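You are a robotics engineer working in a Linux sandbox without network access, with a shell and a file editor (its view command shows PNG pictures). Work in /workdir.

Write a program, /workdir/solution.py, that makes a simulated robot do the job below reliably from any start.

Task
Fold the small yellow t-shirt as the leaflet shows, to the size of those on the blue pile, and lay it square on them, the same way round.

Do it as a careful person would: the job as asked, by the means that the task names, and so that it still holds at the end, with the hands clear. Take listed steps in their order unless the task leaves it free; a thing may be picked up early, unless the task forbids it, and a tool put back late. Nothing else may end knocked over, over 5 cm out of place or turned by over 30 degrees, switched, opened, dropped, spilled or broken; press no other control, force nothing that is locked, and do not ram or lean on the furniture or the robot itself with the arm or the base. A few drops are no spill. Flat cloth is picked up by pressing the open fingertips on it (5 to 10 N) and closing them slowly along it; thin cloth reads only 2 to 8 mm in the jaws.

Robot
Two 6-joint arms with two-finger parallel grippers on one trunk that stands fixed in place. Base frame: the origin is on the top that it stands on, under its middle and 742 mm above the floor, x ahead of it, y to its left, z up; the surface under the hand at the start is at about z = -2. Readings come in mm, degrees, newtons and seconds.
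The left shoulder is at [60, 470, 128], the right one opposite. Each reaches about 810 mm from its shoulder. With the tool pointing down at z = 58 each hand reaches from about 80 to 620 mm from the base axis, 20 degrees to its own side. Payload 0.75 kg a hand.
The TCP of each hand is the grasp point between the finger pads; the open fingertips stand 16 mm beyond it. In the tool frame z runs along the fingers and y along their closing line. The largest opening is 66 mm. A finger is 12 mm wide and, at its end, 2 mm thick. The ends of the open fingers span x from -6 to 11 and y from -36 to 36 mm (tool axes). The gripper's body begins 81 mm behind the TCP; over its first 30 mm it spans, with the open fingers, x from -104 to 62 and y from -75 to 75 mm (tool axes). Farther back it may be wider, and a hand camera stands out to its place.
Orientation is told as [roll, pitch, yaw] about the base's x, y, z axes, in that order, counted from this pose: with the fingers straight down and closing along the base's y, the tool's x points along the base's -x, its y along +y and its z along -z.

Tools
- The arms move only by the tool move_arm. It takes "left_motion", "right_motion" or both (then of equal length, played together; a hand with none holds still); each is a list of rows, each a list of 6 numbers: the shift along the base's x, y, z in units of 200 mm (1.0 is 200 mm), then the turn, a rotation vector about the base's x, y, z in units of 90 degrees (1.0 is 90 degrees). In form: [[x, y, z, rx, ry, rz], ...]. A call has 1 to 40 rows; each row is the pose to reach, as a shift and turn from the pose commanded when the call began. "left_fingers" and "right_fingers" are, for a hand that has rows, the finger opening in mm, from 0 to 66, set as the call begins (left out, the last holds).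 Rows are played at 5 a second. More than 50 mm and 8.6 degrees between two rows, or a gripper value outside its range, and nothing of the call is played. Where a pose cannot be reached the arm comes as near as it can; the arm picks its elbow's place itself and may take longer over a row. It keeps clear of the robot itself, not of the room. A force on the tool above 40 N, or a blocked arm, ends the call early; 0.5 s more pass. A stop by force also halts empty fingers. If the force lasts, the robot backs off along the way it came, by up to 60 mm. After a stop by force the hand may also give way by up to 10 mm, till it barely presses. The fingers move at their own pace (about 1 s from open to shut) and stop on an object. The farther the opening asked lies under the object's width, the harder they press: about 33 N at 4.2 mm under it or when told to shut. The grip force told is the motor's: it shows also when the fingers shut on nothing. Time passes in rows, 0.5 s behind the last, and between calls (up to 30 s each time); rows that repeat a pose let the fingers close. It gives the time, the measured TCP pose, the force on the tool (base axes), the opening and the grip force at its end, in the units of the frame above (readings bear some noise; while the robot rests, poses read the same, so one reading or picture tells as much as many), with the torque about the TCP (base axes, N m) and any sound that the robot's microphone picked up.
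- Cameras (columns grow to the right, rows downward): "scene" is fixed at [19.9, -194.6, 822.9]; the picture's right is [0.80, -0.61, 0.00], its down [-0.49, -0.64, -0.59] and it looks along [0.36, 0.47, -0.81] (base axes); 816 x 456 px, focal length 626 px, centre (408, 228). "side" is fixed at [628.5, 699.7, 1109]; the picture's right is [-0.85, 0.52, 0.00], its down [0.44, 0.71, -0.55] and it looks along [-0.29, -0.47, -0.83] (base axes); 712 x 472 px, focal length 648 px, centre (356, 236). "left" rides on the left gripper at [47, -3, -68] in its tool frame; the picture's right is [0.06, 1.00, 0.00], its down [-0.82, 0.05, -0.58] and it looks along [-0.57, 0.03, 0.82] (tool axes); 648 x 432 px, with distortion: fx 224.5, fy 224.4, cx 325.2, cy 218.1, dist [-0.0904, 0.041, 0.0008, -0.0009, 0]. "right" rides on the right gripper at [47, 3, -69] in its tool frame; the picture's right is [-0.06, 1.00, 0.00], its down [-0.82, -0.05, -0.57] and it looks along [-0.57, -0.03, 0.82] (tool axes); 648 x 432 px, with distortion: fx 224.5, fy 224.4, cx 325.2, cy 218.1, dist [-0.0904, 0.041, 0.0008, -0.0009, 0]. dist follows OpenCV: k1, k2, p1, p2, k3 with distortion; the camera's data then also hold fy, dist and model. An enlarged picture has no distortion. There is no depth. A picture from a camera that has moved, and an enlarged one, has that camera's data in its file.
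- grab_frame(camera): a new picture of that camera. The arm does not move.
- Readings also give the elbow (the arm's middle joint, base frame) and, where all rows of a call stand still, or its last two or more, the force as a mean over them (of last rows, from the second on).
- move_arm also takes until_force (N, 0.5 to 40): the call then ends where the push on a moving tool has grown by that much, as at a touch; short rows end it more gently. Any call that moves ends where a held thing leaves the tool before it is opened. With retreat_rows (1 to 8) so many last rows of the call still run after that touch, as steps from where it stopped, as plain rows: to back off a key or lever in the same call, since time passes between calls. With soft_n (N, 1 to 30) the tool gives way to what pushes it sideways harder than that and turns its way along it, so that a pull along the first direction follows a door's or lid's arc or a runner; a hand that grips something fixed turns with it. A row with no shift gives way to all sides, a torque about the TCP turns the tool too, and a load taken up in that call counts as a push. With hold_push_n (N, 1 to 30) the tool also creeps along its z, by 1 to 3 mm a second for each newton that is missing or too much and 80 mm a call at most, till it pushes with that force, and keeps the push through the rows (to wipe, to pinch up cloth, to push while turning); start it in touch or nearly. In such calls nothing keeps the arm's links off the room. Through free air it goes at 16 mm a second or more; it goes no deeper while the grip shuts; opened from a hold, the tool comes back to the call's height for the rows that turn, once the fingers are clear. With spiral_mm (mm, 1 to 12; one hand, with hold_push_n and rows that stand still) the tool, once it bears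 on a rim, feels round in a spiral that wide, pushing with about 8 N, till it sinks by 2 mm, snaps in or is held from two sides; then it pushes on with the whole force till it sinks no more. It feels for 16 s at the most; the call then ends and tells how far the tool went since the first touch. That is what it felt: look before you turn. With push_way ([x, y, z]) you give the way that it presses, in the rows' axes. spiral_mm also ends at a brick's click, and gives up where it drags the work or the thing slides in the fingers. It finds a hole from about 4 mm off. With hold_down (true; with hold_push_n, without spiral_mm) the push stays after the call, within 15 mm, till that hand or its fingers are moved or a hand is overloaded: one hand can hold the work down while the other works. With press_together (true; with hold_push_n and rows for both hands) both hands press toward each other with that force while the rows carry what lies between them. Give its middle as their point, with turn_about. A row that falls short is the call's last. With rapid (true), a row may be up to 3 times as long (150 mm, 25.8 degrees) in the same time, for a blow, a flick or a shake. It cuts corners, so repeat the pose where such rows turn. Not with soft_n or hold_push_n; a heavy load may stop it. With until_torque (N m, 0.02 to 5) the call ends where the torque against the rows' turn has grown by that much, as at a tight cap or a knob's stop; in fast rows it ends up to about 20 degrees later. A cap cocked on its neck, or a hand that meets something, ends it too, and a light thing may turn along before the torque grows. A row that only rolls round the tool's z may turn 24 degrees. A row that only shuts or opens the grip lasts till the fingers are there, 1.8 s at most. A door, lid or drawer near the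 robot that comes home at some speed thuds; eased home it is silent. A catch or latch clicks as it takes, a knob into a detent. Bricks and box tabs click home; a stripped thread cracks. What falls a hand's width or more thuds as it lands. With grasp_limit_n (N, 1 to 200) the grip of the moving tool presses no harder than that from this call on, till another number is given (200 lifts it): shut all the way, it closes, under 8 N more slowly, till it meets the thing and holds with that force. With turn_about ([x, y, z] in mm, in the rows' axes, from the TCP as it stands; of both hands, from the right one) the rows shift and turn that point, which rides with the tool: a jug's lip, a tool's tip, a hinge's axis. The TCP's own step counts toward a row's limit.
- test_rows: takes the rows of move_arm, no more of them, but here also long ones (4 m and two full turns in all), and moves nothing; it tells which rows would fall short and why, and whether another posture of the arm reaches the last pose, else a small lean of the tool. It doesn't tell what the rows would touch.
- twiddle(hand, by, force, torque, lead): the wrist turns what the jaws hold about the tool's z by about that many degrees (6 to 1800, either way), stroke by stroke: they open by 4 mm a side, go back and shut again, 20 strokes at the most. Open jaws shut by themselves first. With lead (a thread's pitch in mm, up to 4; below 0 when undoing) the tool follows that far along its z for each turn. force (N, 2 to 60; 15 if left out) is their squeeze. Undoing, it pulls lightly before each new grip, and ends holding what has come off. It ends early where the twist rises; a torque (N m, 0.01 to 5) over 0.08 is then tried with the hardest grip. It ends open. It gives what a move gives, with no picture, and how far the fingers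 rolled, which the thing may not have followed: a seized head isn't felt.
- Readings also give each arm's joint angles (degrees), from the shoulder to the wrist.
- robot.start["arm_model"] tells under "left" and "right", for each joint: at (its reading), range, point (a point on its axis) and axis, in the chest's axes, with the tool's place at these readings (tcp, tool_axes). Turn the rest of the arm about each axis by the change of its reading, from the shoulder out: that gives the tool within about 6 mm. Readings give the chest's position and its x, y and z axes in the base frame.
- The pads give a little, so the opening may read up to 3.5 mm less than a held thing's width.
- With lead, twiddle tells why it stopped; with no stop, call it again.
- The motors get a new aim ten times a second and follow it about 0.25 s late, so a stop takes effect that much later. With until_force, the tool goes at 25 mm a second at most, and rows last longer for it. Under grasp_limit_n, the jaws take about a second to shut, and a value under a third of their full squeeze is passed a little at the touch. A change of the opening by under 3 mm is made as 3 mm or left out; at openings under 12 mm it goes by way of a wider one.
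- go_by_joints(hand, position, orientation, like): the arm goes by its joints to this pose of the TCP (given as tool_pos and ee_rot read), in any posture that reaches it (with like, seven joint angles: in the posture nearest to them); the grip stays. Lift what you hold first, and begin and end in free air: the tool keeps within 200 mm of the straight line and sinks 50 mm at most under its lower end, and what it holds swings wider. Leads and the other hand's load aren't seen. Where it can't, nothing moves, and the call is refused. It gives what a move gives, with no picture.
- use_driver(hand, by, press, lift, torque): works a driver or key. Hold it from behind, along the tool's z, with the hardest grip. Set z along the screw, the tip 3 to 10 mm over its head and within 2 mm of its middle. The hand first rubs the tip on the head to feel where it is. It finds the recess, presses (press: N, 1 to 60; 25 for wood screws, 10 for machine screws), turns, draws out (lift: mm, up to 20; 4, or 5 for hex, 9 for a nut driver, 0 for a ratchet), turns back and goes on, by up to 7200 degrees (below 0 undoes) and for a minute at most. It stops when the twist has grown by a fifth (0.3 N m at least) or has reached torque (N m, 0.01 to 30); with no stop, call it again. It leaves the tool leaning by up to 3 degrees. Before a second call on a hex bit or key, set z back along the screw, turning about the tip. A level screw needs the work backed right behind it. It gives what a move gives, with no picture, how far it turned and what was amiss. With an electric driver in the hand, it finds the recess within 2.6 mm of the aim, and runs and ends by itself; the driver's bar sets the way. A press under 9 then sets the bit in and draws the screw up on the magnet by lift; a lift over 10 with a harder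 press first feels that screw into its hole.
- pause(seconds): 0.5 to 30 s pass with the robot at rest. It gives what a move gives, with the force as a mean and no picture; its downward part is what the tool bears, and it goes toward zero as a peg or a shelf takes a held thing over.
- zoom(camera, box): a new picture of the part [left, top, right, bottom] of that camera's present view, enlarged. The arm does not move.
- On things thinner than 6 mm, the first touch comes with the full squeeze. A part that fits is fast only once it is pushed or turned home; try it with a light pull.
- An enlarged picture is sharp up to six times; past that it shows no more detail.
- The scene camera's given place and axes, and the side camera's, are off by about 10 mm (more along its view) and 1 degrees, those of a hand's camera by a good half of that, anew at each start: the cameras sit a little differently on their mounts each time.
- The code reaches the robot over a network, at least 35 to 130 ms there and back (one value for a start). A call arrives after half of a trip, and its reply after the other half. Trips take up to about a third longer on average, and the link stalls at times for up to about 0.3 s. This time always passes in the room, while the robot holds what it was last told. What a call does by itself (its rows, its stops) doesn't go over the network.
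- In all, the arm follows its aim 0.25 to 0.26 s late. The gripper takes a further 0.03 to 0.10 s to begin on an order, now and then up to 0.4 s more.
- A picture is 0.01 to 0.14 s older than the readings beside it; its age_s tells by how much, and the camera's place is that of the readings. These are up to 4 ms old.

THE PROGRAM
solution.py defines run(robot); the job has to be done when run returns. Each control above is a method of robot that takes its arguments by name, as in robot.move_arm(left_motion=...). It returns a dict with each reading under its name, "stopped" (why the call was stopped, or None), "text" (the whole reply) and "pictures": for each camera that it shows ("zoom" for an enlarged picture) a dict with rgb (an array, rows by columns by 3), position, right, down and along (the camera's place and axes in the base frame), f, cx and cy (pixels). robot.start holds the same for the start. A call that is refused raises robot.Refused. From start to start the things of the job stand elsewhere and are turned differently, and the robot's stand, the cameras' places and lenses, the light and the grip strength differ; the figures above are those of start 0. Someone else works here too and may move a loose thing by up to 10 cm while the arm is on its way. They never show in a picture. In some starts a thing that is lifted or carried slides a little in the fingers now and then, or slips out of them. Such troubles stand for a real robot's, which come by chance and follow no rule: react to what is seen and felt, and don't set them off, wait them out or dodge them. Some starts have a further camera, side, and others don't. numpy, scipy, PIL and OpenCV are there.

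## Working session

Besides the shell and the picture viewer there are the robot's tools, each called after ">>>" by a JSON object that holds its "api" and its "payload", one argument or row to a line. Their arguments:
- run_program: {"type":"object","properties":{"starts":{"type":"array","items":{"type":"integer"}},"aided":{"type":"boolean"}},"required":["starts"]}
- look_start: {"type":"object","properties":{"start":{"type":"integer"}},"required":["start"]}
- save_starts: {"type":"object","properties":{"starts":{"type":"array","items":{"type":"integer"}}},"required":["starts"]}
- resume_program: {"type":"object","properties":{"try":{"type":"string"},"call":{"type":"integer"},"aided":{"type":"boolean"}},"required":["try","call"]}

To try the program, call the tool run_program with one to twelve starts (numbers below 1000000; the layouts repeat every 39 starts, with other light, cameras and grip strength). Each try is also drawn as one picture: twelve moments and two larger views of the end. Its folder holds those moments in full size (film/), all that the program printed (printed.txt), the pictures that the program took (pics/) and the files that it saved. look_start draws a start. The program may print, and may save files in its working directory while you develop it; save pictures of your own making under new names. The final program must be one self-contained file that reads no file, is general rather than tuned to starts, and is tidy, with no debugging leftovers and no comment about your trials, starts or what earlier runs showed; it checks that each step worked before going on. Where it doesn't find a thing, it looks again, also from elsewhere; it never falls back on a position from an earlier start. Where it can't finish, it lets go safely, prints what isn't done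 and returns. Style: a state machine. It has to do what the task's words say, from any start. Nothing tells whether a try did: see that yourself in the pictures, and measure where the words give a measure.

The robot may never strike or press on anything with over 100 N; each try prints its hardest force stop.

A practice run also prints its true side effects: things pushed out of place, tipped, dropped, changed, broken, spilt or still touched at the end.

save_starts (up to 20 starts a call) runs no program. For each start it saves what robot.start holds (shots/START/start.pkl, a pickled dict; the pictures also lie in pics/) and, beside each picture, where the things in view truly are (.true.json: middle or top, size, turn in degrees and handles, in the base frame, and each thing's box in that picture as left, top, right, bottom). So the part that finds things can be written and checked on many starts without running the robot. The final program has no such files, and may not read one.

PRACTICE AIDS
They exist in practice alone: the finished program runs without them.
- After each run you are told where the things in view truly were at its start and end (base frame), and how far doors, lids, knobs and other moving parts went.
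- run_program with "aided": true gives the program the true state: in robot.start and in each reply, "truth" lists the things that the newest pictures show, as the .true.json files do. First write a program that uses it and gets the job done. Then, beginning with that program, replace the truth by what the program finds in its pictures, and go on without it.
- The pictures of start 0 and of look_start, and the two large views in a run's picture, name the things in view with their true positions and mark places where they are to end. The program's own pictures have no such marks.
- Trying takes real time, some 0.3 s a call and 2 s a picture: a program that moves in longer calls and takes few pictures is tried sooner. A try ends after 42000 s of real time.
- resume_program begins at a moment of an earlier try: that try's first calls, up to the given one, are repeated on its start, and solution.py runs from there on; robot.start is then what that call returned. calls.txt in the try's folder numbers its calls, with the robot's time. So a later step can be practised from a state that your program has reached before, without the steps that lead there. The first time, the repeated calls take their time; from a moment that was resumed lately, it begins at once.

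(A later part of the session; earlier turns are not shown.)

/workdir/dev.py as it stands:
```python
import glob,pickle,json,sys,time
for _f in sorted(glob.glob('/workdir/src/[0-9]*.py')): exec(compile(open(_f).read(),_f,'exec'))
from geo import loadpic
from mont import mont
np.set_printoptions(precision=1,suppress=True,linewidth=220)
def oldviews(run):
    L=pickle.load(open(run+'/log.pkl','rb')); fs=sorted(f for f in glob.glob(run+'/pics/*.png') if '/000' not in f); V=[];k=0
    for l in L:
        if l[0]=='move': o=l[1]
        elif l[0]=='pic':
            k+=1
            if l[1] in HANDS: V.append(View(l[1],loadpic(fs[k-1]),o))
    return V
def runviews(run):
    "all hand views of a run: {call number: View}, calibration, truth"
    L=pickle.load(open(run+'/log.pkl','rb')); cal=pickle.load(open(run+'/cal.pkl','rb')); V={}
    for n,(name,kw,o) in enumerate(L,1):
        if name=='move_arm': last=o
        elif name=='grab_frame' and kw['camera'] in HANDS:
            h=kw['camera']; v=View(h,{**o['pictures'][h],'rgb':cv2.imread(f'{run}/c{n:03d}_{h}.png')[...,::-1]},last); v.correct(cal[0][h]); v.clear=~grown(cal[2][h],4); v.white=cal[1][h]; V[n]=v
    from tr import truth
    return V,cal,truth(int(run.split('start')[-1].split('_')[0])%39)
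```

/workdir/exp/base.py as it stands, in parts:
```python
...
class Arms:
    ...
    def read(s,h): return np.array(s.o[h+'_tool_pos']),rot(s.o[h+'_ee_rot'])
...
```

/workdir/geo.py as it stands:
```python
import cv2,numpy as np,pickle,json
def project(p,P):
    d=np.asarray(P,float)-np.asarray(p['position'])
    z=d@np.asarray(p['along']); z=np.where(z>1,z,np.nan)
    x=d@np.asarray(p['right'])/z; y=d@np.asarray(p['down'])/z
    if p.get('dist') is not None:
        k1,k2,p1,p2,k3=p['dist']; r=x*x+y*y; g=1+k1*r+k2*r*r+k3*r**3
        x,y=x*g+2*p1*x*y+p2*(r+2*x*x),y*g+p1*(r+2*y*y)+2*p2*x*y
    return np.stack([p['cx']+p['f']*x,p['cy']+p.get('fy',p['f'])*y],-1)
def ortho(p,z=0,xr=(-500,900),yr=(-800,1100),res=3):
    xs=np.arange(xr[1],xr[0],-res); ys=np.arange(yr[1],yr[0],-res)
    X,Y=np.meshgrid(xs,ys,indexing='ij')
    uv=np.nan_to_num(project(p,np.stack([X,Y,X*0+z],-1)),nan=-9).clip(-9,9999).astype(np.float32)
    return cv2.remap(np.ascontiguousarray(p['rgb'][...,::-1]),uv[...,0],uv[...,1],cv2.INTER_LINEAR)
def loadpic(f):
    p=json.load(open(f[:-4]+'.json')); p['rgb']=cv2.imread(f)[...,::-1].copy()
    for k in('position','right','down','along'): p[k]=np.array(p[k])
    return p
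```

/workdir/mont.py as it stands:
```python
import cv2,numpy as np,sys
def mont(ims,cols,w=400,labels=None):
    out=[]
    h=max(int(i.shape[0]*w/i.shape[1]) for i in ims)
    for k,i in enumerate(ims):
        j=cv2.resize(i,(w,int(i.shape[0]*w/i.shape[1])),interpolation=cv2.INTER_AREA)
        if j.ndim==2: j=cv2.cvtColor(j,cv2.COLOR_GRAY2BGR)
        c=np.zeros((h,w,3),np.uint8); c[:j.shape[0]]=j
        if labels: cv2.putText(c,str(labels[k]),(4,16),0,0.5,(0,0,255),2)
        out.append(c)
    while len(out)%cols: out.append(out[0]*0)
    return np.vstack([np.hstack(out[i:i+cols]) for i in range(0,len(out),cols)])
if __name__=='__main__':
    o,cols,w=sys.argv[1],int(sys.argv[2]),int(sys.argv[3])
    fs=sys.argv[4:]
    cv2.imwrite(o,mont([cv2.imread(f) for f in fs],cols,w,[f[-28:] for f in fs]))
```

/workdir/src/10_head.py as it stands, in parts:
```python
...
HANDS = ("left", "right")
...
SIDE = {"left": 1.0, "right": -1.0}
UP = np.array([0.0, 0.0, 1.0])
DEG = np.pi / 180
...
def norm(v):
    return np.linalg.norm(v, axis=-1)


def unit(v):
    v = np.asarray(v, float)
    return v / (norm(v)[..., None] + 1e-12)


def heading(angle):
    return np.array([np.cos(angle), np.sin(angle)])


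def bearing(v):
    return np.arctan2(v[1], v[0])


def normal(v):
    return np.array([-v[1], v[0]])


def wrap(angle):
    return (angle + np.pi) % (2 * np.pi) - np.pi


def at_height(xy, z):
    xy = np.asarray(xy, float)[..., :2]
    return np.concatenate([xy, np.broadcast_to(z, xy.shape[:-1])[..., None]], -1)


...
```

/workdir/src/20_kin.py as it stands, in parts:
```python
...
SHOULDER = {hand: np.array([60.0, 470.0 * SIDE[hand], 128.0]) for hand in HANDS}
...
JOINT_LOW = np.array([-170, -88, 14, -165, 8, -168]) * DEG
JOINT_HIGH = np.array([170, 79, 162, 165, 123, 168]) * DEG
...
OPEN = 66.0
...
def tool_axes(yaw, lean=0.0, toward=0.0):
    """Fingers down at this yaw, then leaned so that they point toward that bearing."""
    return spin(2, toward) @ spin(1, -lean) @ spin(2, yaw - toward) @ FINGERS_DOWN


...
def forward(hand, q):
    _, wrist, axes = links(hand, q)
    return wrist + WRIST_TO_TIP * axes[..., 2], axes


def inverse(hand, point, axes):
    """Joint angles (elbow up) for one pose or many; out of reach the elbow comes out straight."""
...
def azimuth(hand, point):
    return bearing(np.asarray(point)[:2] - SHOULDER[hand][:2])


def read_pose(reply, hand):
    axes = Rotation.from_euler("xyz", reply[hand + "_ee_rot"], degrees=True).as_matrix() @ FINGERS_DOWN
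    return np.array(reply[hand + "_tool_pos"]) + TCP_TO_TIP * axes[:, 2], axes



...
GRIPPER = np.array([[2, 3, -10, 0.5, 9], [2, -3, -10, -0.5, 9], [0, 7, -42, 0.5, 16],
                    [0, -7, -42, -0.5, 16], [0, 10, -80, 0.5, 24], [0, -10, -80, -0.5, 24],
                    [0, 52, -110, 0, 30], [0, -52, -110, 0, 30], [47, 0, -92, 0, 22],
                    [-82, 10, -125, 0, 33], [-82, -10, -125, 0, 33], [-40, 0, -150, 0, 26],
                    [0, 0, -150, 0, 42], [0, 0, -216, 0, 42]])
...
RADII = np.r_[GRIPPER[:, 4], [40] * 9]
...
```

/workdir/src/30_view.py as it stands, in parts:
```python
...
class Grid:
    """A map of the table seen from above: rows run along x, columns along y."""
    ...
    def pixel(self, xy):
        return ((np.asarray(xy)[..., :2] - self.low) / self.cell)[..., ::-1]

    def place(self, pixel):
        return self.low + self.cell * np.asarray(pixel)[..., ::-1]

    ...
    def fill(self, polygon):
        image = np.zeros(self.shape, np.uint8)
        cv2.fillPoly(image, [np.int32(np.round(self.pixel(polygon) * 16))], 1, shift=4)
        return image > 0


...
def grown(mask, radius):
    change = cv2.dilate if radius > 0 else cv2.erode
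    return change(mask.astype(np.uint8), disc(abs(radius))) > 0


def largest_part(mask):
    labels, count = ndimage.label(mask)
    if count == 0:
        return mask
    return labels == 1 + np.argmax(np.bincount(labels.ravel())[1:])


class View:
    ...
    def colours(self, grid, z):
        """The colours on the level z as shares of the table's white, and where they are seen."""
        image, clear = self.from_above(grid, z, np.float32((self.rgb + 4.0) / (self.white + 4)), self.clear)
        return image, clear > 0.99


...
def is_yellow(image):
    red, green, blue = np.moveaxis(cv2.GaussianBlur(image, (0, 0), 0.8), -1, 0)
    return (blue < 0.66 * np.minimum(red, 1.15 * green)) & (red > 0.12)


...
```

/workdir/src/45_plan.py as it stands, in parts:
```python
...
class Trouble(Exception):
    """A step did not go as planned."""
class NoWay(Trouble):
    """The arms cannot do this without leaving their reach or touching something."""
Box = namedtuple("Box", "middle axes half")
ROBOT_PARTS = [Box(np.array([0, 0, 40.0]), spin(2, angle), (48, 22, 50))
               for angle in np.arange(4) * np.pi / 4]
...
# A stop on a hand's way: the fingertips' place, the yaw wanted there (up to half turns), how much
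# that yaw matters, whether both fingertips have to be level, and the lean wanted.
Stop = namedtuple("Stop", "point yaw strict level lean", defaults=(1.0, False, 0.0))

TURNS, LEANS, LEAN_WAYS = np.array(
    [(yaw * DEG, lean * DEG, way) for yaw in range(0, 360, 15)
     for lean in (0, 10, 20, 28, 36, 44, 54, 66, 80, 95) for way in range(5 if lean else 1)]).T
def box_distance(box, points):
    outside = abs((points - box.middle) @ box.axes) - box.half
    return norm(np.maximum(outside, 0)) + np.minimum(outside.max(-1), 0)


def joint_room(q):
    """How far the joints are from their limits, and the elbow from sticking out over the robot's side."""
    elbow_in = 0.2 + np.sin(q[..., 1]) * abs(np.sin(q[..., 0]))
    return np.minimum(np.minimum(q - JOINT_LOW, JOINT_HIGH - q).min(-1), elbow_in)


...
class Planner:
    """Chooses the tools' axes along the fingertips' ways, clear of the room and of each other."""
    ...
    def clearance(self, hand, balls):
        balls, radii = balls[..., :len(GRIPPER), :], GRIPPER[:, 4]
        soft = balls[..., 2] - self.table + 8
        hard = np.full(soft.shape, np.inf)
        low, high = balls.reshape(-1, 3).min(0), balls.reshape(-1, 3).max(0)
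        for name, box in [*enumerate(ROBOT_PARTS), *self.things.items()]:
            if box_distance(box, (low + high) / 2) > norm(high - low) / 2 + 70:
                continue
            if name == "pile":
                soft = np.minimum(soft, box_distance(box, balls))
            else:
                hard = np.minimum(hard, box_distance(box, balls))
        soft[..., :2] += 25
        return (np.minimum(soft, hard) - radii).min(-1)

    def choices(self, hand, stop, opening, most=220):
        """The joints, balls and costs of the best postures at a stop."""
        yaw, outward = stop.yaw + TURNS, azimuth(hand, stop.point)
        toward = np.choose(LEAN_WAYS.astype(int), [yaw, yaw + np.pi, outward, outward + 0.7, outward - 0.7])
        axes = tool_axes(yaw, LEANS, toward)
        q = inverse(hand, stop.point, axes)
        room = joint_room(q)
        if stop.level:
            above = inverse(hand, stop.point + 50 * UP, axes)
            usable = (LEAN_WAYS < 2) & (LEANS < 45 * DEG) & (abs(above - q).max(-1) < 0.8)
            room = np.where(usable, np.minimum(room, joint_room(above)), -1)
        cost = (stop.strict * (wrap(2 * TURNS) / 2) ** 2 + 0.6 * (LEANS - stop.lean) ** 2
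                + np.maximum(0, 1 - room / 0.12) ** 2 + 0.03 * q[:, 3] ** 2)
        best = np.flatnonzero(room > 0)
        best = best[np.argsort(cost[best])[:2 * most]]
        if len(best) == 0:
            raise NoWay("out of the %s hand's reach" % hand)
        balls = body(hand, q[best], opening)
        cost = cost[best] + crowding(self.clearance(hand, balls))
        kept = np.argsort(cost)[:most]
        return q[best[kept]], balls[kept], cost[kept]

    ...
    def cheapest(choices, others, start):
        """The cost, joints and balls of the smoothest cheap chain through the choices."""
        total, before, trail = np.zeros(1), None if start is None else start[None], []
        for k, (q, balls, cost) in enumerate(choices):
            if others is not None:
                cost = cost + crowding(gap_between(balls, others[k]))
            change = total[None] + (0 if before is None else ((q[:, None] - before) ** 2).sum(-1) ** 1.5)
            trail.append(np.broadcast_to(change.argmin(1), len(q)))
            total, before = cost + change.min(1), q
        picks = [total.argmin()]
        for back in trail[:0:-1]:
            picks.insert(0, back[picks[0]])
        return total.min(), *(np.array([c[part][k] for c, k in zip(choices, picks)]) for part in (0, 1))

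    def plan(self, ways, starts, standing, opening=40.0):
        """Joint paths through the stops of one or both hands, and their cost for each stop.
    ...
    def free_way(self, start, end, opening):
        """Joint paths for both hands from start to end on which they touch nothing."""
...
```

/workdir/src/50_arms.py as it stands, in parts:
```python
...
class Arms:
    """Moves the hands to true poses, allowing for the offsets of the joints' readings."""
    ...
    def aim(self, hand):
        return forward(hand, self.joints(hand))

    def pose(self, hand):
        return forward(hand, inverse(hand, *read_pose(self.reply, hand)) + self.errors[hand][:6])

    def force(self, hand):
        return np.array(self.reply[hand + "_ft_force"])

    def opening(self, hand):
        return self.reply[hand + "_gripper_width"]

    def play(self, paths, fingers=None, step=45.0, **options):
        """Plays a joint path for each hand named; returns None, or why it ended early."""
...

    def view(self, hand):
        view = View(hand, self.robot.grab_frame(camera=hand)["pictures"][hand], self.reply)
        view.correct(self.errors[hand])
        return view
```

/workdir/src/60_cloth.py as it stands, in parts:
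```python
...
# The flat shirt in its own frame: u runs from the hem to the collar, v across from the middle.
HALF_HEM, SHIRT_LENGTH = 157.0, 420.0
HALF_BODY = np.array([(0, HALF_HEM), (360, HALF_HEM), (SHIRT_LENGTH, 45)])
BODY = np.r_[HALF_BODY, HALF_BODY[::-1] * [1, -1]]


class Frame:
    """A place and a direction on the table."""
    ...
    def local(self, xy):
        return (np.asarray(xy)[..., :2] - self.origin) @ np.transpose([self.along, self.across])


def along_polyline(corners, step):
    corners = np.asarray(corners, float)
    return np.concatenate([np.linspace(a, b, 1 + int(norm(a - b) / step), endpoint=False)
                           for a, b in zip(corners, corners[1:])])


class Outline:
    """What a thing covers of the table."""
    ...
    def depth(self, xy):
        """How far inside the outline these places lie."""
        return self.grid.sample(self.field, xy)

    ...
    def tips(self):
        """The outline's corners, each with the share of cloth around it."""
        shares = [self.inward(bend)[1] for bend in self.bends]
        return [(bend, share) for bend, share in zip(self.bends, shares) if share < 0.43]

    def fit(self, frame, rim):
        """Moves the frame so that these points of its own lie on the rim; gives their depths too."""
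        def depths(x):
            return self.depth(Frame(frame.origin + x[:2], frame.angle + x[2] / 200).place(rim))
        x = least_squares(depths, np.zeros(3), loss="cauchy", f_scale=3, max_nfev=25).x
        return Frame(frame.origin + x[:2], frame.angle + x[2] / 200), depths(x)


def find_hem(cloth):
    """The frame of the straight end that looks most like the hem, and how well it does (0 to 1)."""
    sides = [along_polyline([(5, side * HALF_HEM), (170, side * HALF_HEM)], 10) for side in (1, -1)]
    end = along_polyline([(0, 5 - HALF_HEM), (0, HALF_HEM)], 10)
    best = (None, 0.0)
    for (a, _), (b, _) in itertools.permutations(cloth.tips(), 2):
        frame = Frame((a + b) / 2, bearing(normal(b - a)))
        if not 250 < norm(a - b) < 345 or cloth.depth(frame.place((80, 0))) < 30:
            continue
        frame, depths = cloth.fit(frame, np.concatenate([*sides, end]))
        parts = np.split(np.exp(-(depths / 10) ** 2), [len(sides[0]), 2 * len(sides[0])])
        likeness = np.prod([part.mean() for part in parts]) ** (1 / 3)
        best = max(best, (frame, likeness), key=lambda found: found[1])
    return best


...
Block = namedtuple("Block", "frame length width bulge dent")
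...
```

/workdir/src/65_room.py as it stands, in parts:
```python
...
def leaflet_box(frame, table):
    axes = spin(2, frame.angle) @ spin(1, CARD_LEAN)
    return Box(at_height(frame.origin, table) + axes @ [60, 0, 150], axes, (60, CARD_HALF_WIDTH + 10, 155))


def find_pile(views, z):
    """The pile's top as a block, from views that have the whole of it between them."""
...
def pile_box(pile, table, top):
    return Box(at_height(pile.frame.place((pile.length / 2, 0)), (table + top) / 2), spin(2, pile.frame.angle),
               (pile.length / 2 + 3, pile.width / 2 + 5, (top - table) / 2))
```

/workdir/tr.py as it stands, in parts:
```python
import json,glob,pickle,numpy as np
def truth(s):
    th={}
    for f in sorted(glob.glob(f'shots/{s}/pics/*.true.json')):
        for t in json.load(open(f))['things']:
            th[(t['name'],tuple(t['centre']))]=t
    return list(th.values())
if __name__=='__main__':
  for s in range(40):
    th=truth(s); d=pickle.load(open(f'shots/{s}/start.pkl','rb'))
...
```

```bash
cd /workdir && cat > exp/t4.py <<'E'
exec(open('/workdir/dev.py').read())
ims=[]
for r in sorted(f[:-8] for f in glob.glob(sys.argv[1]+'/cal.pkl')):
    V,cal,th=runviews(r); V=list(V.values())[:16]; P=cal[3]
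    ps=sorted((t for t in th if 'blue' in t['name']),key=lambda t:-t['centre'][2]); p=ps[0]
    f=Frame(p['centre'][:2],p['yaw']*DEG+np.pi/2); l=f.local(P); k=(abs(l)<[90,70]).all(1)&(abs(P[:,2]-40)<40); z=np.median(P[k,2])
    box=MAP.fill(f.place(np.array([[1,1],[1,-1],[-1,-1],[-1,1]])*[125,105]))
    v=max(V,key=lambda v:v.colours(MAP,z)[1][box].mean()*10-unit(at_height(f.origin,z)-v.position)[2])
    B=find_pile([v],z); print(r[5:],round(z-p['centre'][2],1),np.r_[f.local(B.frame.place((B.length/2,0))),wrap(B.frame.angle-f.angle)/DEG,B[1:]])
    G=Grid(f.origin-160,f.origin+160,1); im=np.uint8(np.clip(v.colours(G,z)[0][...,::-1]*220,0,255)).copy()
    for t,c in zip(ps,((0,0,255),(0,255,0))): cv2.polylines(im,[np.int32(G.pixel(Frame(t['centre'][:2],t['yaw']*DEG).place(np.array([[1,1],[1,-1],[-1,-1],[-1,1]])*[94.5,114.5])))],True,c,1)
    ims.append(im[::-1,::-1].copy())
cv2.imwrite('v/a.jpg',mont(ims,6,320))
E
python3 exp/t4.py 'runs/007*'
```

```text
007_start487 2.0 [ -2.9  -4.2  -0.5 219.4 177.4   4.1   6.5]
007_start513 3.9 [  1.5  -1.   -0.2 219.4 177.3   5.4   5.8]
007_start559 2.6 [ -6.   -1.7  -0.7 215.8 175.8   4.    6.3]
007_start596 1.4 [ -3.5   0.4   2.8 218.7 173.4   3.1  26.1]
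007_start660 4.1 [  1.7   1.1  -4.2 218.  167.7  10.2  32.9]
007_start681 2.4 [  3.9  -2.1  -0.2 214.7 175.8   6.5   5.7]
007_start703 3.6 [  5.6  -1.6  -0.8 216.9 178.5   5.    6. ]
007_start753 1.3 [ -1.7  -2.4  -1.2 216.2 176.9   4.6   5.1]
007_start806 5.0 [ -3.9   1.    0.3 214.7 176.    3.4   5.1]
007_start847 4.8 [  0.6   7.8  -1.3 213.9 194.8   5.6  10.3]
007_start880 1.2 [  4.7   3.4   1.2 215.6 175.8   4.    5.3]
007_start929 2.0 [  2.2   1.2  -0.6 216.  176.8   4.8   6.1]
```

View /workdir/v/a.jpg

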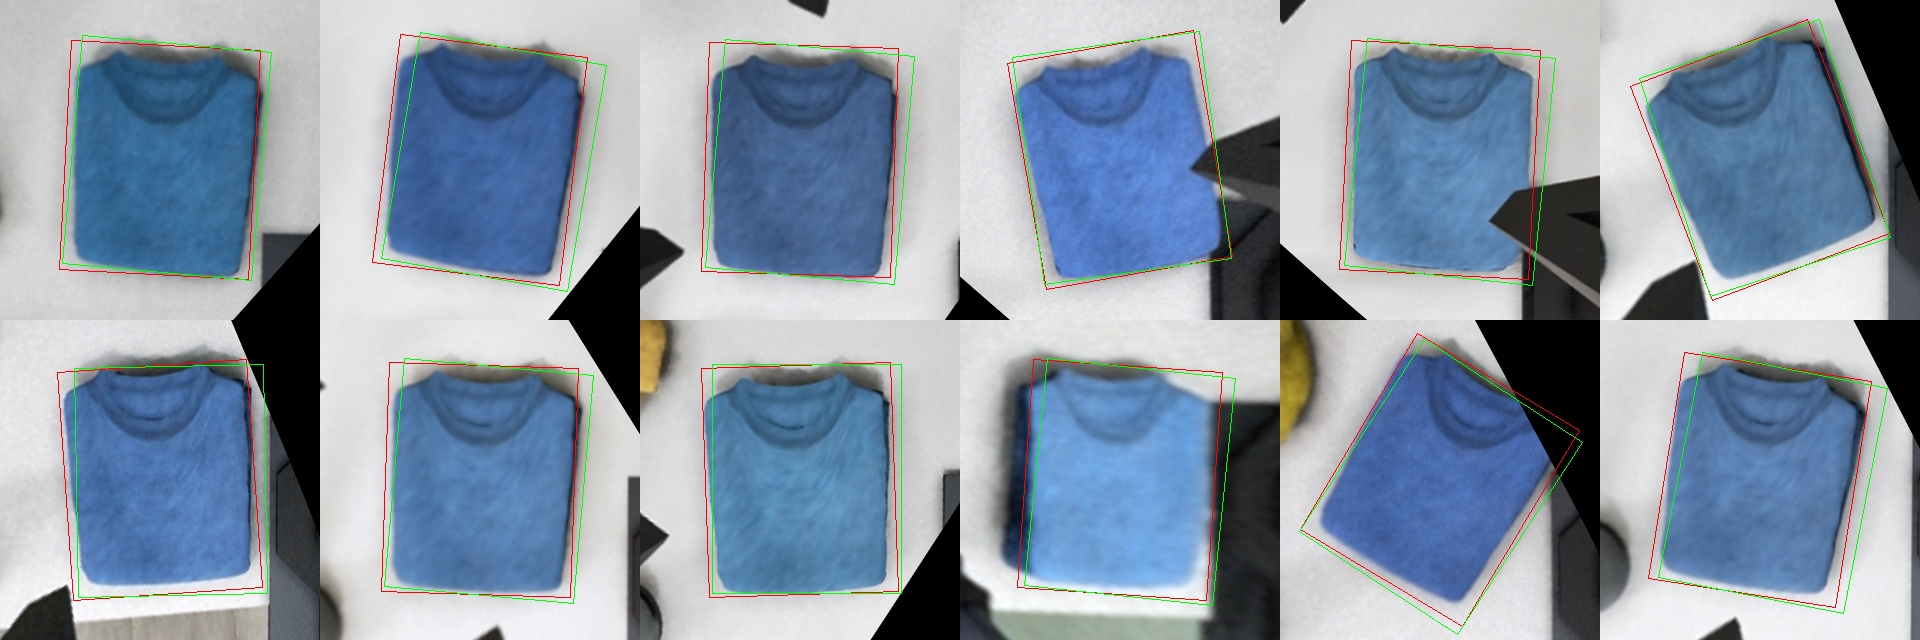

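```bash
cd /workdir && cat exp/t1.py; python3 - <<'E'
exec(open('/workdir/dev.py').read())
GR=Grid((-120,-400),(560,480),1.5)
for f in ['007_start660/o093','007_start596/o086','006_start806/o067','007_start703/o093','006_start806/o081','007_start660/o109']:
    im=np.float32(cv2.imread('runs/'+f+'.png')[::-1,::-1,::-1]/210); c=Outline(GR,ndimage.binary_fill_holes(largest_part(grown(grown(is_yellow(im),-1),1))))
    print(f,[(t.round().tolist(),round(s,2)) for t,s in c.tips()])
    sides = [along_polyline([(5, side * HALF_HEM), (170, side * HALF_HEM)], 10) for side in (1, -1)]
    end = along_polyline([(0, 5 - HALF_HEM), (0, HALF_HEM)], 10)
    for (a, _), (b, _) in itertools.permutations(c.tips(), 2):
        frame = Frame((a + b) / 2, bearing(normal(b - a)))
        if not 250 < norm(a - b) < 345 or c.depth(frame.place((80, 0))) < 30: continue
        frame, depths = c.fit(frame, np.concatenate([*sides, end]))
        print('  ',a,b,*[p[::3].round() for p in np.split(depths, [len(sides[0]), 2 * len(sides[0])])])
E
```

```text
exec(open('/workdir/dev.py').read()); exec(open('exp/common.py').read())
def load(f):
    im=np.float32(cv2.imread(f)[::-1,::-1,::-1])/210; m=yellow(cv2.GaussianBlur(im,(0,0),.8)); return im,Outline(GR,ndimage.binary_fill_holes(largest_part(grown(grown(m,-1),1))))
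for f in sorted(glob.glob('runs/006*/o0[5-9]*.png')):
    im,c=load(f); t0=time.time(); fr,l=find_hem(c); print(f,int(c.area),round(l,2),round(time.time()-t0,2))
    if l>.5:
        L=fr.local(c.rim); print(L.min(0),L.max(0),[np.ptp(L[abs(L[:,0]-u)<3,1]).round() for u in range(20,220,30)]); t=pickle.load(open(f[:-3]+'pkl','rb')); print(fr.local(np.array(t['own_corners']+[t['neck']])))
007_start660/o093 [([374.0, -212.0], 0.2), ([411.0, 256.0], 0.24), ([399.0, 263.0], 0.22), ([352.0, 216.0], 0.38), ([100.0, 220.0], 0.23), ([81.0, -76.0], 0.3), ([314.0, -166.0], 0.32)]
   [411.  255.5] [100.5 219.5] [-6. -2.  4.  4.  4.  6.] [ 5.  2.  1.  3.  1. -1.] [-0.  1.  2.  0. -0. -0. -1. -1. -1. 27.  3.]
   [399. 263.] [100.5 219.5] [-6. -2.  4.  4.  4.  6.] [ 5.  2.  1.  3.  1. -1.] [-0.  1.  2.  0. -0. -0. -1. -1. -1. 27.  3.]
   [352.5 216.5] [100.5 219.5] [-6. -2.  4.  4.  4.  6.] [ 5.  2.  1.  3.  1. -1.] [-0.  1.  2.  0. -0. -0. -1. -1. -1. 27.  3.]
   [100.5 219.5] [ 81. -76.] [ 2.  0. -1. -3. -6. -8.] [-15.  -7.  -3.  -3.  -1.   2.] [-13.  -4.  -2.   2.   0.   1.   2.   3.   0.  -2.   0.]
   [ 81. -76.] [ 373.5 -212.5] [-9. -6. -2.  2.  3.  6.] [-1.  5.  4.  1. -2. -2.] [ 4. 29.  5.  2.  0. -0. -1. -0.  0. -2. -9.]
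007_start596/o086 [([93.0, -106.0], 0.33), ([350.0, -200.0], 0.35), ([405.0, -226.0], 0.23), ([412.0, -206.0], 0.32), ([459.0, 220.0], 0.21), ([384.0, 176.0], 0.41), ([142.0, 198.0], 0.28)]
   [  93. -106.] [ 349.5 -200.5] [-7. -3.  1.  2.  4.  5.] [ 8.  0.  2.  2. -1.  0.] [15. 17.  1.  2. -2.  2.  1. -3. -1.  0. -6.]
   [  93. -106.] [ 405. -226.] [-7. -3.  1.  2.  4.  5.] [ 8.  0.  2.  2. -1.  0.] [15. 17.  1.  2. -2.  2.  1. -3. -1.  0. -6.]
   [  93. -106.] [ 412.5 -206.5] [-7. -3.  1.  2.  4.  5.] [ 8.  0.  2.  2. -1.  0.] [15. 17.  1.  2. -2.  2.  1. -3. -1.  0. -6.]
   [459.  219.5] [142.5 198.5] [-2.  4.  5.  4.  5.  5.] [3. 3. 2. 1. 1. 0.] [-1.  0.  0.  0.  1.  1. -0. -2. -0. 29.  7.]
   [142.5 198.5] [  93. -106.] [ 2.  3.  2.  1.  0. -1.] [-6.  4.  5.  0.  4.  8.] [-6. -3. -1.  1.  1.  2.  1.  0. -1. -0. -0.]
006_start806/o067 [([120.0, -86.0], 0.31), ([393.0, -182.0], 0.17), ([404.0, -181.0], 0.18), ([414.0, -130.0], 0.4), ([435.0, 302.0], 0.2), ([375.0, 246.0], 0.38), ([124.0, 220.0], 0.3)]
   [120.  -86.5] [ 393.  -182.5] [-4. -3. -1. -1.  0. -1.] [-25. -21. -16. -10.  -8.  -6.] [-20.  10.  18.   2.   1.   0.  -1.  -2.   1.   1.  -3.]
   [120.  -86.5] [ 403.5 -181. ] [-4. -3. -1. -1.  0. -1.] [-25. -21. -16. -10.  -8.  -6.] [-20.  10.  18.   2.   1.   0.  -1.  -2.   1.   1.  -3.]
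   [120.  -86.5] [ 414. -130.] [-4. -3. -1. -1.  0. -1.] [-25. -21. -16. -10.  -8.  -6.] [-20.  10.  18.   2.   1.   0.  -1.  -2.   1.   1.  -3.]
   [435. 302.] [124.5 219.5] [-3. -1.  0. -1. -2. -4.] [-2. -0. -1. -1. -1. -1.] [-5. -1.  1.  2.  1.  1. -0. -1. -2. 19.  5.]
   [375.  246.5] [124.5 219.5] [-3. -1.  0. -1. -2. -4.] [-2. -0. -1. -1. -1. -1.] [-5. -1.  1.  2.  1.  1. -0. -1. -2. 19.  5.]
   [124.5 219.5] [120.  -86.5] [-2.  1.  2.  3.  2.  1.] [-1.  3.  3.  1.  1.  2.] [-3. -2.  0.  1.  2.  1.  1. -0. -2. -1. -1.]
007_start703/o093 [([400.0, 317.0], 0.23), ([154.0, 170.0], 0.27), ([244.0, -54.0], 0.41), ([236.0, -132.0], 0.35), ([243.0, -145.0], 0.32), ([452.0, -133.0], 0.28)]
   [400.5 317. ] [154.5 170. ] [-17. -21. -28. -38. -50. -61.] [-4. -3. -2. -1.  2.  3.] [ 0.  1. -1. -1. -3. -3. -1.  3.  6. 11. -7.]
   [154.5 170. ] [ 235.5 -131.5] [ 1. -0. -1. -0. -0.  1.] [38. 52. 65. 73. 54. 33.] [ 40.  32.  11. -11.  -3.   1.   2.   0.   0.  -0.   0.]
   [154.5 170. ] [ 243. -145.] [ 1. -0. -1. -0. -0.  1.] [38. 52. 65. 73. 54. 33.] [ 40.  32.  11. -11.  -3.   1.   2.   0.   0.  -0.   0.]
006_start806/o081 [([51.0, 142.0], 0.35), ([54.0, 47.0], 0.35), ([134.0, -72.0], 0.24), ([206.0, -74.0], 0.34), ([438.0, -46.0], 0.35), ([450.0, -37.0], 0.33), ([454.0, 233.0], 0.32), ([442.0, 246.0], 0.3), ([207.0, 270.0], 0.32), ([146.0, 239.0], 0.38)]
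   [ 51.  141.5] [205.5 -74.5] [-25. -14.  -8.  -2.   2.  13.] [-45. -28. -28. -26. -12.   2.] [-44. -17.   9.  -4.   8.  18.  26.  14.   1.  -4. -18.]
   [133.5 -71.5] [438. -46.] [ 3. -3. 16. 34. 53. 60.] [ 1.  4.  3. -0. -3. -6.] [  2.   3.   2.   0.  -3.  -5.  -9. -14.   3.   1.  -2.]
   [133.5 -71.5] [450. -37.] [ 3. -3. 16. 34. 53. 60.] [ 1.  4.  3. -0. -3. -6.] [  2.   3.   2.   0.  -3.  -5.  -9. -14.   3.   1.  -2.]
   [205.5 -74.5] [145.5 239. ] [-11. -14. -17.   0.   2.  -1.] [-4. -1. 10. 13. -0. -8.] [  1.  31.  61.  91. 120. 133. 118.  88.  59.  29.  -1.]
   [438. -46.] [454.5 233. ] [-2. -0.  0.  0. -1. -1.] [-22. -23. -20. -17. -15. -14.] [-16.   8.  18.   8.  -6. -14. -10.  -5.   0.   3.   1.]
   [438. -46.] [442.5 246.5] [-2. -0.  0.  0. -1. -1.] [-22. -23. -20. -17. -15. -14.] [-16.   8.  18.   8.  -6. -14. -10.  -5.   0.   3.   1.]
   [450. -37.] [454.5 233. ] [-2. -0.  0.  0. -1. -1.] [-22. -23. -20. -17. -15. -14.] [-16.   8.  18.   8.  -6. -14. -10.  -5.   0.   3.   1.]
   [450. -37.] [442.5 246.5] [-2. -0.  0.  0. -1. -1.] [-22. -23. -20. -17. -15. -14.] [-16.   8.  17.   8.  -6. -14. -10.  -5.   0.   3.   1.]
   [454.5 233. ] [207.  270.5] [  0.   3.  -2. -13. -20. -15.] [-11.  -1.  21.  43.  64.  72.] [-14.  -2.  15.  -0.  -1.  -1.   0.   2.   0.  -0.   5.]
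   [454.5 233. ] [145.5 239. ] [  0.   3.  -2. -13. -20. -15.] [-11.  -1.  21.  43.  64.  72.] [-14.  -2.  15.  -0.  -1.  -1.   0.   2.   0.  -0.   5.]
   [442.5 246.5] [145.5 239. ] [  0.   3.  -2. -13. -20. -15.] [-11.  -1.  21.  43.  64.  72.] [-14.  -2.  15.  -0.  -1.  -1.   0.   2.   0.  -0.   5.]
   [207.  270.5] [54. 47.] [-32. -28. -19.  -3.  15.  33.] [-25. -10.  -2.   0.   3.   4.] [-27. -17.   3.  26.  26.  20.  12.  12.  -1. -10. -25.]
   [145.5 239. ] [133.5 -71.5] [-26.  -3.   4.  18.   3.  -2.] [ -1.  -0.   4.  -9. -16. -13.] [ -1.  -8.  13.  34.  54.  58.  58.  47.  23.  -0. -25.]
   [145.5 239. ] [205.5 -74.5] [-46. -33.  -9.  -4.   5.   4.] [-5. -1.  8. -7. -4.  2.] [ -2. -10.   6.  23.  40.  41.  36.  35.  11. -14. -40.]
007_start660/o109 [([68.0, -128.0], 0.41), ([164.0, -175.0], 0.42), ([448.0, -12.0], 0.24), ([434.0, -4.0], 0.4), ([418.0, 191.0], 0.4), ([398.0, 218.0], 0.38), ([132.0, 174.0], 0.28), ([80.0, -31.0], 0.35), ([56.0, -52.0], 0.4), ([48.0, -72.0], 0.39)]
   [ 163.5 -175. ] [448.5 -11.5] [-5. 14. 35. 52. 25.  1.] [-18.   2.  10.  -3.   4.  15.] [-19.  -6.  -0.   2.   1.   1.  -2.   0.   1.   0.  -3.]
   [ 163.5 -175. ] [433.5  -4. ] [-5. 14. 35. 52. 25.  1.] [-18.   2.  10.  -3.   4.  15.] [-19.  -6.  -0.   2.   1.   1.  -2.   0.   1.   0.  -3.]
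   [418.5 191. ] [132.  174.5] [-36. -24. -27. -34. -42. -49.] [-4. -2. -1. -0.  1. 16.] [ -2.  -2.  -1.  -0.   0.   3.   2.   1.   0.  -7. -30.]
   [397.5 218. ] [132.  174.5] [-12.   2.   0.  -7. -15. -23.] [-32. -30. -29. -28. -21.  -3.] [-28.  -0.  -1.   0.   1.   1.   3.   2.   0.  -1.  -9.]
   [132.  174.5] [  67.5 -128.5] [11. 27. 43. 59. 74. 89.] [-18.  -3.   1.   4.   7.  -6.] [-18.  -1.  11.   1. -23. -35. -35. -30. -15.  -0.  13.]
```

```bash
cd /workdir && python3 - <<'E'
def sub(f,a,b):
    s=open(f).read(); assert s.count(a)==1,(f,a,s.count(a)); open(f,'w').write(s.replace(a,b))
f='src/60_cloth.py'
sub(f,"157.0, 420.0","155.0, 420.0")
sub(f,"""        likeness = np.prod([part.mean() for part in parts]) ** (1 / 3)
""","""        u, v = frame.local(cloth.rim).T
        beyond = np.maximum(-u, abs(v) - HALF_HEM)[u < 165].max(initial=0)
        likeness = np.prod([part.mean() for part in parts]) ** (1 / 3) * np.exp(-(beyond / 45) ** 4)
""")
sub(f,"BODY = np.r_[HALF_BODY, HALF_BODY[::-1] * [1, -1]]\n","SLEEVE = np.array([(245, HALF_HEM), (220, 205), (300, 250), (360, HALF_HEM)])\nCUFF = np.array([266.0, 214.0])\n")
f='src/45_plan.py'
sub(f,'''# that yaw matters, whether both fingertips have to be level, and the lean wanted.
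Stop = namedtuple("Stop", "point yaw strict level lean", defaults=(1.0, False, 0.0))''','''# that yaw matters, whether both fingertips have to be level, and the lean wanted (a level vector).
Stop = namedtuple("Stop", "point yaw strict level lean", defaults=(1.0, False, (0.0, 0.0)))''')
sub(f,"balls, radii = balls[..., :len(GRIPPER), :], GRIPPER[:, 4]","balls, radii = balls[..., :-4, :], RADII[:-4]")
sub(f,"+ 0.6 * (LEANS - stop.lean) ** 2","+ 0.6 * norm((LEANS * heading(toward)).T - stop.lean) ** 2")
sub(f,'"""The joints, balls and costs of the best postures at a stop."""','"""The joints, balls, costs and half turns of the best postures at a stop."""')
sub(f,"return q[best[kept]], balls[kept], cost[kept]","return q[best[kept]], balls[kept], cost[kept], np.cos(TURNS[best[kept]] + 0.01) < 0")
sub(f,"for k, (q, balls, cost) in enumerate(choices):","for k, (q, balls, cost, half_turn) in enumerate(choices):")
sub(f,"""            trail.append(""","""            if k:
                change = change + 4 * (half_turn[:, None] != choices[k - 1][3])
            trail.append(""")
f='src/50_arms.py'
sub(f,"""    def view(self, hand):""",'''    def pressed(self, hand, depth):
        """After the hand has crept to a force: its command lies about this far beyond where it stands."""
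        point, axes = self.command[hand]
        beyond = (point - read_pose(self.reply, hand)[0]) @ axes[:, 2]
        self.command[hand] = point + (depth - beyond) * axes[:, 2], axes

    def view(self, hand):''')
E
cat > src/70_hands.py <<'E'

# ---------------------------------------------------------------- what the hands can do

def shifted(hand, q, shift):
    point, axes = forward(hand, q)
    return np.clip(inverse(hand, point + shift, axes), JOINT_LOW, JOINT_HIGH)


def parked(hand):
    return inverse(hand, np.array([280, SIDE[hand] * 420, 260.0]), tool_axes(-SIDE[hand] * 0.3))


def looking(hand, target, distance, yaw):
    """Joints with which the hand's camera has the target in the middle of its clear view."""
    for lean in sorted(np.arange(-30, 60, 3) * DEG, key=abs):
        axes = tool_axes(yaw, lean, azimuth(hand, target))
        q = inverse(hand, target - axes @ ([47, 0, -84] + distance * np.array([-0.14, 0, 0.99])), axes)
        if joint_room(q) > 0.08:
            return q
    raise NoWay("the camera cannot be brought there")


def give(hand, point):
    """How far the soft arm has to aim beyond a surface to press on it with about 8 N."""
    return norm(point[:2] - SHOULDER[hand][:2]) / 48


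def between(first, last, count):
    return np.linspace(first, last, count + 1)[1:]


class Hands:
    """Travels, looks, pinches cloth, carries it and lets it go."""

    def __init__(self, robot):
        self.arms, self.planner = Arms(robot), Planner()
        self.holding, self.level, self.fingers, self.white = set(), {}, {}, {}

    def joints(self):
        return {hand: self.arms.joints(hand) for hand in HANDS}

    def tips(self, hand):
        return self.arms.pose(hand)[0]

    def go(self, paths, fingers=None, **options):
        """Plays joint paths; returns whether they ended at the force asked for."""
        fault = self.arms.play(paths, fingers, **options)
        if fault and ("until_force" not in options or "left the tool" in fault or "reach" in fault):
            raise Trouble(fault)
        for hand in self.holding:
            if self.arms.opening(hand) < 0.5:
                raise Trouble("the %s hand holds nothing" % hand)
        return bool(fault)

    def nudge(self, shifts, fingers=None, **options):
        return self.go({hand: [shifted(hand, self.arms.joints(hand), shift)]
                        for hand, shift in shifts.items()}, fingers, **options)

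    def travel(self, ways, fingers=None):
        """Takes empty hands through free air to the first joints of their ways, and on along these."""
        start = self.joints()
        paths = self.planner.free_way(start, {**start, **{hand: way[0] for hand, way in ways.items()}},
                                      dict.fromkeys(HANDS, OPEN))
        self.go({hand: [*paths[hand][1:], *way[1:]] for hand, way in ways.items()}, fingers, step=90)

    def plan_on(self, ways):
        now = self.joints()
        return self.planner.plan(ways, now, {hand: now[hand] for hand in HANDS if hand not in ways})[0]

    def plan_anew(self, ways, opening):
        return self.planner.plan(ways, {}, {hand: parked(hand) for hand in HANDS if hand not in ways}, opening)

    def view(self, hand):
        view = self.arms.view(hand)
        view.clear, view.white = ~grown(self.fingers[hand], 4), self.white[hand]
        return view

    def hover(self, postures, opening):
        """Brings hands above these postures, parks an idle one, and gives what each lags by."""
        ways = {hand: [parked(hand)] * 2 for hand in HANDS if hand not in self.holding}
        ways.update({hand: [shifted(hand, q, height * UP) for height in (80, 35)] for hand, q in postures.items()})
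        self.travel(ways, dict.fromkeys(postures, opening))
        return {hand: (forward(hand, q)[0] - self.tips(hand)) * [1, 1, 0] for hand, q in postures.items()}

    def press(self, postures, opening):
        """Sets the open fingertips down at these postures till they press with 5 N or a little more."""
        lag = self.hover(postures, opening)
        depth = {hand: give(hand, self.tips(hand)) for hand in postures}
        self.go({hand: [shifted(hand, q, lag[hand] + z * UP) for z in (18, 8, 2, -0.6 * depth[hand])]
                 for hand, q in postures.items()})
        for _ in range(12):
            light = [hand for hand in postures if self.arms.force(hand)[2] < 5]
            if not light:
                return
            self.nudge({hand: -(1 + 0.3 * depth[hand]) * UP for hand in light})
        raise Trouble("the fingers feel nothing under them")

    def pinch(self, paths, opening):
        """Pinches up cloth at the beginning of the paths; gives the rest of them."""
        self.press({hand: path[0] for hand, path in paths.items()}, opening)
        self.holding |= set(paths)
        fault = self.arms.play({hand: [self.arms.joints(hand)] for hand in paths}, 0, hold_push_n=5)
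        if fault:
            self.nudge(dict.fromkeys(paths, 0), 0)
        for hand in [] if fault else paths:
            self.arms.pressed(hand, give(hand, self.tips(hand)))
        if min(map(self.arms.opening, paths)) < 0.5:
            self.let_go(paths)
            raise Trouble("the pinch caught nothing")
        return {hand: path[1:] for hand, path in paths.items()}

    def settle(self, goals):
        """Makes up for what the soft arms have fallen short of these places by."""
        misses = {hand: (goal - self.tips(hand)) * [1, 1, 0.6] for hand, goal in goals.items()}
        if max(map(norm, misses.values())) > 3:
            self.nudge(misses)

    def let_go(self, hands, opening=30.0):
        self.holding -= set(hands)
        self.nudge(dict.fromkeys(hands, 0), opening)
        self.go({hand: [shifted(hand, self.arms.joints(hand), rise * unit(UP - self.arms.aim(hand)[1][:, 2]))
                        for rise in (20, 65)] for hand in hands})

    def gap(self):
        return norm(self.tips("left") - self.tips("right"))

    def draw_apart(self, postures):
        """Goes toward these postures till the cloth between the hands is taut."""
        for _ in range(3):
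            if not self.go({hand: [q] for hand, q in postures.items()}, step=12, until_force=5.5):
                return
            apart = unit(self.tips("left") - self.tips("right"))
            self.nudge({hand: SIDE[hand] * 6 * apart for hand in HANDS})
            if (self.arms.force("right") - self.arms.force("left")) @ apart > 9:
                return

E
cat > src/75_places.py <<'E'

# ---------------------------------------------------------------- where there is room for the shirt

# A place for the shirt: the frame at the middle of the edge that the hands hold, pointing into the
# cloth, the sign of v on the left hand's side, and how awkward the place is.
Place = namedtuple("Place", "frame left cost")
ROOM = Grid((-200, -700), (700, 700), 4.0)


def both_sides(half):
    half = np.atleast_2d(half)
    return np.r_[half, half * [1, -1]]


def free_room(boxes, table, height):
    """For each cell of the room's map, how far it is from the boxes at this height over the table."""
    points = at_height(ROOM.xy, table + height)
    return np.minimum.reduce([box_distance(Box(box.middle, box.axes, np.add(box.half, [0, 0, 30])), points)
                              for box in boxes])


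class Places:
    """Weighs all the ways in which the shirt could lie on the table."""

    def __init__(self, planner, far_edge):
        self.origins = Grid((0, -280), (530, 290), 12.0).xy.reshape(-1, 1, 2)
        plates = [box for box in ROBOT_PARTS if box.half[2] < 20]
        tall = [box for box in ROBOT_PARTS if box.half[2] >= 20] + list(planner.things.values())
        self.tall = free_room(tall, planner.table, 3)
        self.low = np.minimum(free_room(plates, planner.table, 3), far_edge - ROOM.xy[..., 0])

    def best(self, body, sleeves, pinches, held, turning=lambda angle: 0.0):
        """Places from good to bad, for a shirt with these rims and places to pinch and to hold high."""
        places = []
        for angle in np.arange(0, 360, 7.5) * DEG:
            turned = Frame((0, 0), angle)

            def short(field, points, margin):
                cells = np.clip((self.origins + turned.place(points) - ROOM.low) / ROOM.cell + 0.5,
                                0, np.subtract(ROOM.shape, 1)).astype(int)
                return np.maximum(0, margin - field[cells[..., 0], cells[..., 1]].min(1))

            def stretch(left, points, near, far):
                reach = np.concatenate([
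                    norm(self.origins + turned.place(np.multiply(points, [1, left * SIDE[hand]]))
                         - SHOULDER[hand][:2]) for hand in HANDS], 1)
                return np.maximum(0, near - reach.min(1)) + np.maximum(0, reach.max(1) - far) / 2

            cost = (turning(angle) + (short(self.tall, both_sides(body), 18) / 16) ** 2
                    + (short(self.tall, both_sides(sleeves), 10) / 30) ** 2
                    + (short(self.low, both_sides(body), 0) / 60) ** 2
                    + (short(self.tall, both_sides(pinches), 45) / 20) ** 2
                    + (short(self.low, both_sides(pinches), 35) / 20) ** 2)
            for left in (1, -1):
                if left * turned.across[1] < -0.01:
                    continue
                total = (cost + 0.5 * turned.across[0] ** 2 + (stretch(left, pinches, 195, 630) / 40) ** 2
                         + (stretch(left, held, 220, 620) / 35) ** 2 + (self.origins[:, 0, 1] / 700) ** 2)
                k = total.argmin()
                places.append(Place(Frame(self.origins[k, 0], angle), left, total[k]))
        return sorted(places, key=lambda place: place.cost)

    def for_rope(self):
        rim = along_polyline([(-85, 0), (-85, 200), (0, 225), (85, 200), (85, 0)], 25)
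        return self.best(rim, rim[:1], [(-40, 205), (40, 205)], [(0, 0)])

    def for_spread(self):
        body = along_polyline([(-10, 0), (-10, 160), (310, 160), (310, 0)], 25)
        return self.best(body, [(0, 250), (80, 205)], [(0, 235), (300, 148)], [(290, 235)])

    def for_flat(self, collar):
        body = along_polyline([(0, 0), *HALF_BODY, (SHIRT_LENGTH, 0)], 25)
        return self.best(body, along_polyline(SLEEVE, 25), [(8, 145), CUFF - [0, 12]], [(SHIRT_LENGTH, 145)],
                         lambda angle: (wrap(angle - collar) / 1.5) ** 2)

E
cat > exp/t5.py <<'E'
exec(open('/workdir/dev.py').read())
from tr import truth
ims=[]
for s in range(39):
    th=truth(s); P=Planner(); mir=s in(2,9,16,17,29,34,37); ps=[t for t in th if 'blue' in t['name']]; ls=[t for t in th if t['name']=='leaflet']
    if not ps: continue
    a=ps[0]['yaw']*DEG+np.pi/2; B=Block(Frame(np.array(ps[0]['centre'][:2])-109*heading(a),a),218,178,0,0); P.things['pile']=pile_box(B,0,40)
    out=[]
    for use in(0,1):
        if use and ls and not mir: b=ls[0]['yaw']*DEG+np.pi/2; P.things['leaflet']=leaflet_box(Frame(np.array(ls[0]['centre'][:2])-94*heading(b),b),0)
        elif not mir: P.things['leaflet']=leaflet_box(Frame((510,100),0),0)
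        t0=time.time(); Q=Places(P,420 if mir else 600); R=[Q.for_flat(a+np.pi)[0],Q.for_spread()[0],Q.for_rope()[0]]; out.append(' '.join('%5.1f'%r.cost for r in R))
        if not use:
            im=np.uint8(np.dstack([100+70*(Q.low>0)+80*(Q.tall>0)]*3))
            for r,T,c in zip(R,([(0,155),(245,155),(220,205),(300,250),(360,155),(420,45)],[(0,240),(80,160),(310,160)],[(0,210)]),((0,0,255),(255,0,0),(0,140,0))):
                T=np.array(T); cv2.polylines(im,[np.int32(ROOM.pixel(r.frame.place(np.r_[T,T[::-1]*[1,-1]])))],True,c,1)
            ims.append(im[::-1,::-1][20:210,40:310].copy())
    print('%2d'%s,*out,sep=' | ',end='\n' if len(ims)%3==0 else '     ')
print(time.time()-t0); cv2.imwrite('v/a.png',mont(ims,8,240))
E
python3 exp/t5.py
```

```text
 0 |   0.0   0.0   0.0 |   0.0   0.0   0.0      1 |   0.0   0.0   0.0 |   0.0   0.0   0.0      2 |   1.0   0.0   0.0 |   1.0   0.0   0.0
 3 |   0.0   0.0   0.0 |   0.0   0.0   0.0      4 |   0.0   0.2   0.0 |   0.0   0.2   0.1      5 |   0.0   0.0   0.0 |   0.0   0.2   0.0
 6 |   0.0   0.0   0.0 |   0.0   0.0   0.0      7 |   0.1   0.3   0.0 |   0.1   0.6   0.3      8 |   0.0   0.0   0.0 |   0.0   0.0   0.0
 9 |   1.4   0.0   0.0 |   1.4   0.0   0.0     10 |   0.0   0.0   0.0 |   0.0   0.2   0.0     11 |   0.0   0.0   0.0 |   0.0   0.0   0.0
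12 |   0.0   0.0   0.0 |   0.0   0.0   0.0     13 |   0.0   0.0   0.0 |   0.0   0.0   0.0     14 |   0.0   0.0   0.0 |   0.0   0.0   0.0
15 |   0.1   0.0   0.0 |   0.1   0.0   0.0     16 |   1.0   0.1   0.0 |   1.0   0.1   0.0     17 |   1.0   0.0   0.0 |   1.0   0.0   0.0
18 |   0.0   0.2   0.0 |   0.0   0.2   0.0     19 |   0.0   0.0   0.0 |   0.0   0.0   0.0     20 |   0.0   0.0   0.0 |   0.0   0.0   0.0
21 |   0.0   0.0   0.0 |   0.0   0.0   0.0     22 |   0.1   0.0   0.0 |   0.1   0.0   0.0     23 |   0.0   0.0   0.0 |   0.0   0.0   0.0
25 |   0.0   0.0   0.0 |   0.0   0.0   0.0     26 |   0.0   0.1   0.0 |   0.0   0.1   0.0     27 |   0.0   0.0   0.0 |   0.0   0.0   0.0
28 |   0.0   0.0   0.0 |   0.0   0.0   0.0     29 |   1.2   0.3   0.2 |   1.2   0.3   0.2     30 |   0.0   0.0   0.0 |   0.0   0.0   0.0
31 |   0.1   0.1   0.0 |   0.1   0.1   0.1     32 |   0.0   0.3   0.0 |   0.0   0.0   0.0     33 |   0.0   0.0   0.0 |   0.0   0.0   0.0
34 |   1.1   0.0   0.0 |   1.1   0.0   0.0     35 |   0.0   0.0   0.0 |   0.0   0.0   0.0     36 |   0.0   0.0   0.0 |   0.0   0.0   0.0
37 |   1.0   0.0   0.0 |   1.0   0.0   0.0     38 |   0.1   0.0   0.0 |   0.1   0.0   0.0     1.0107295513153076
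```

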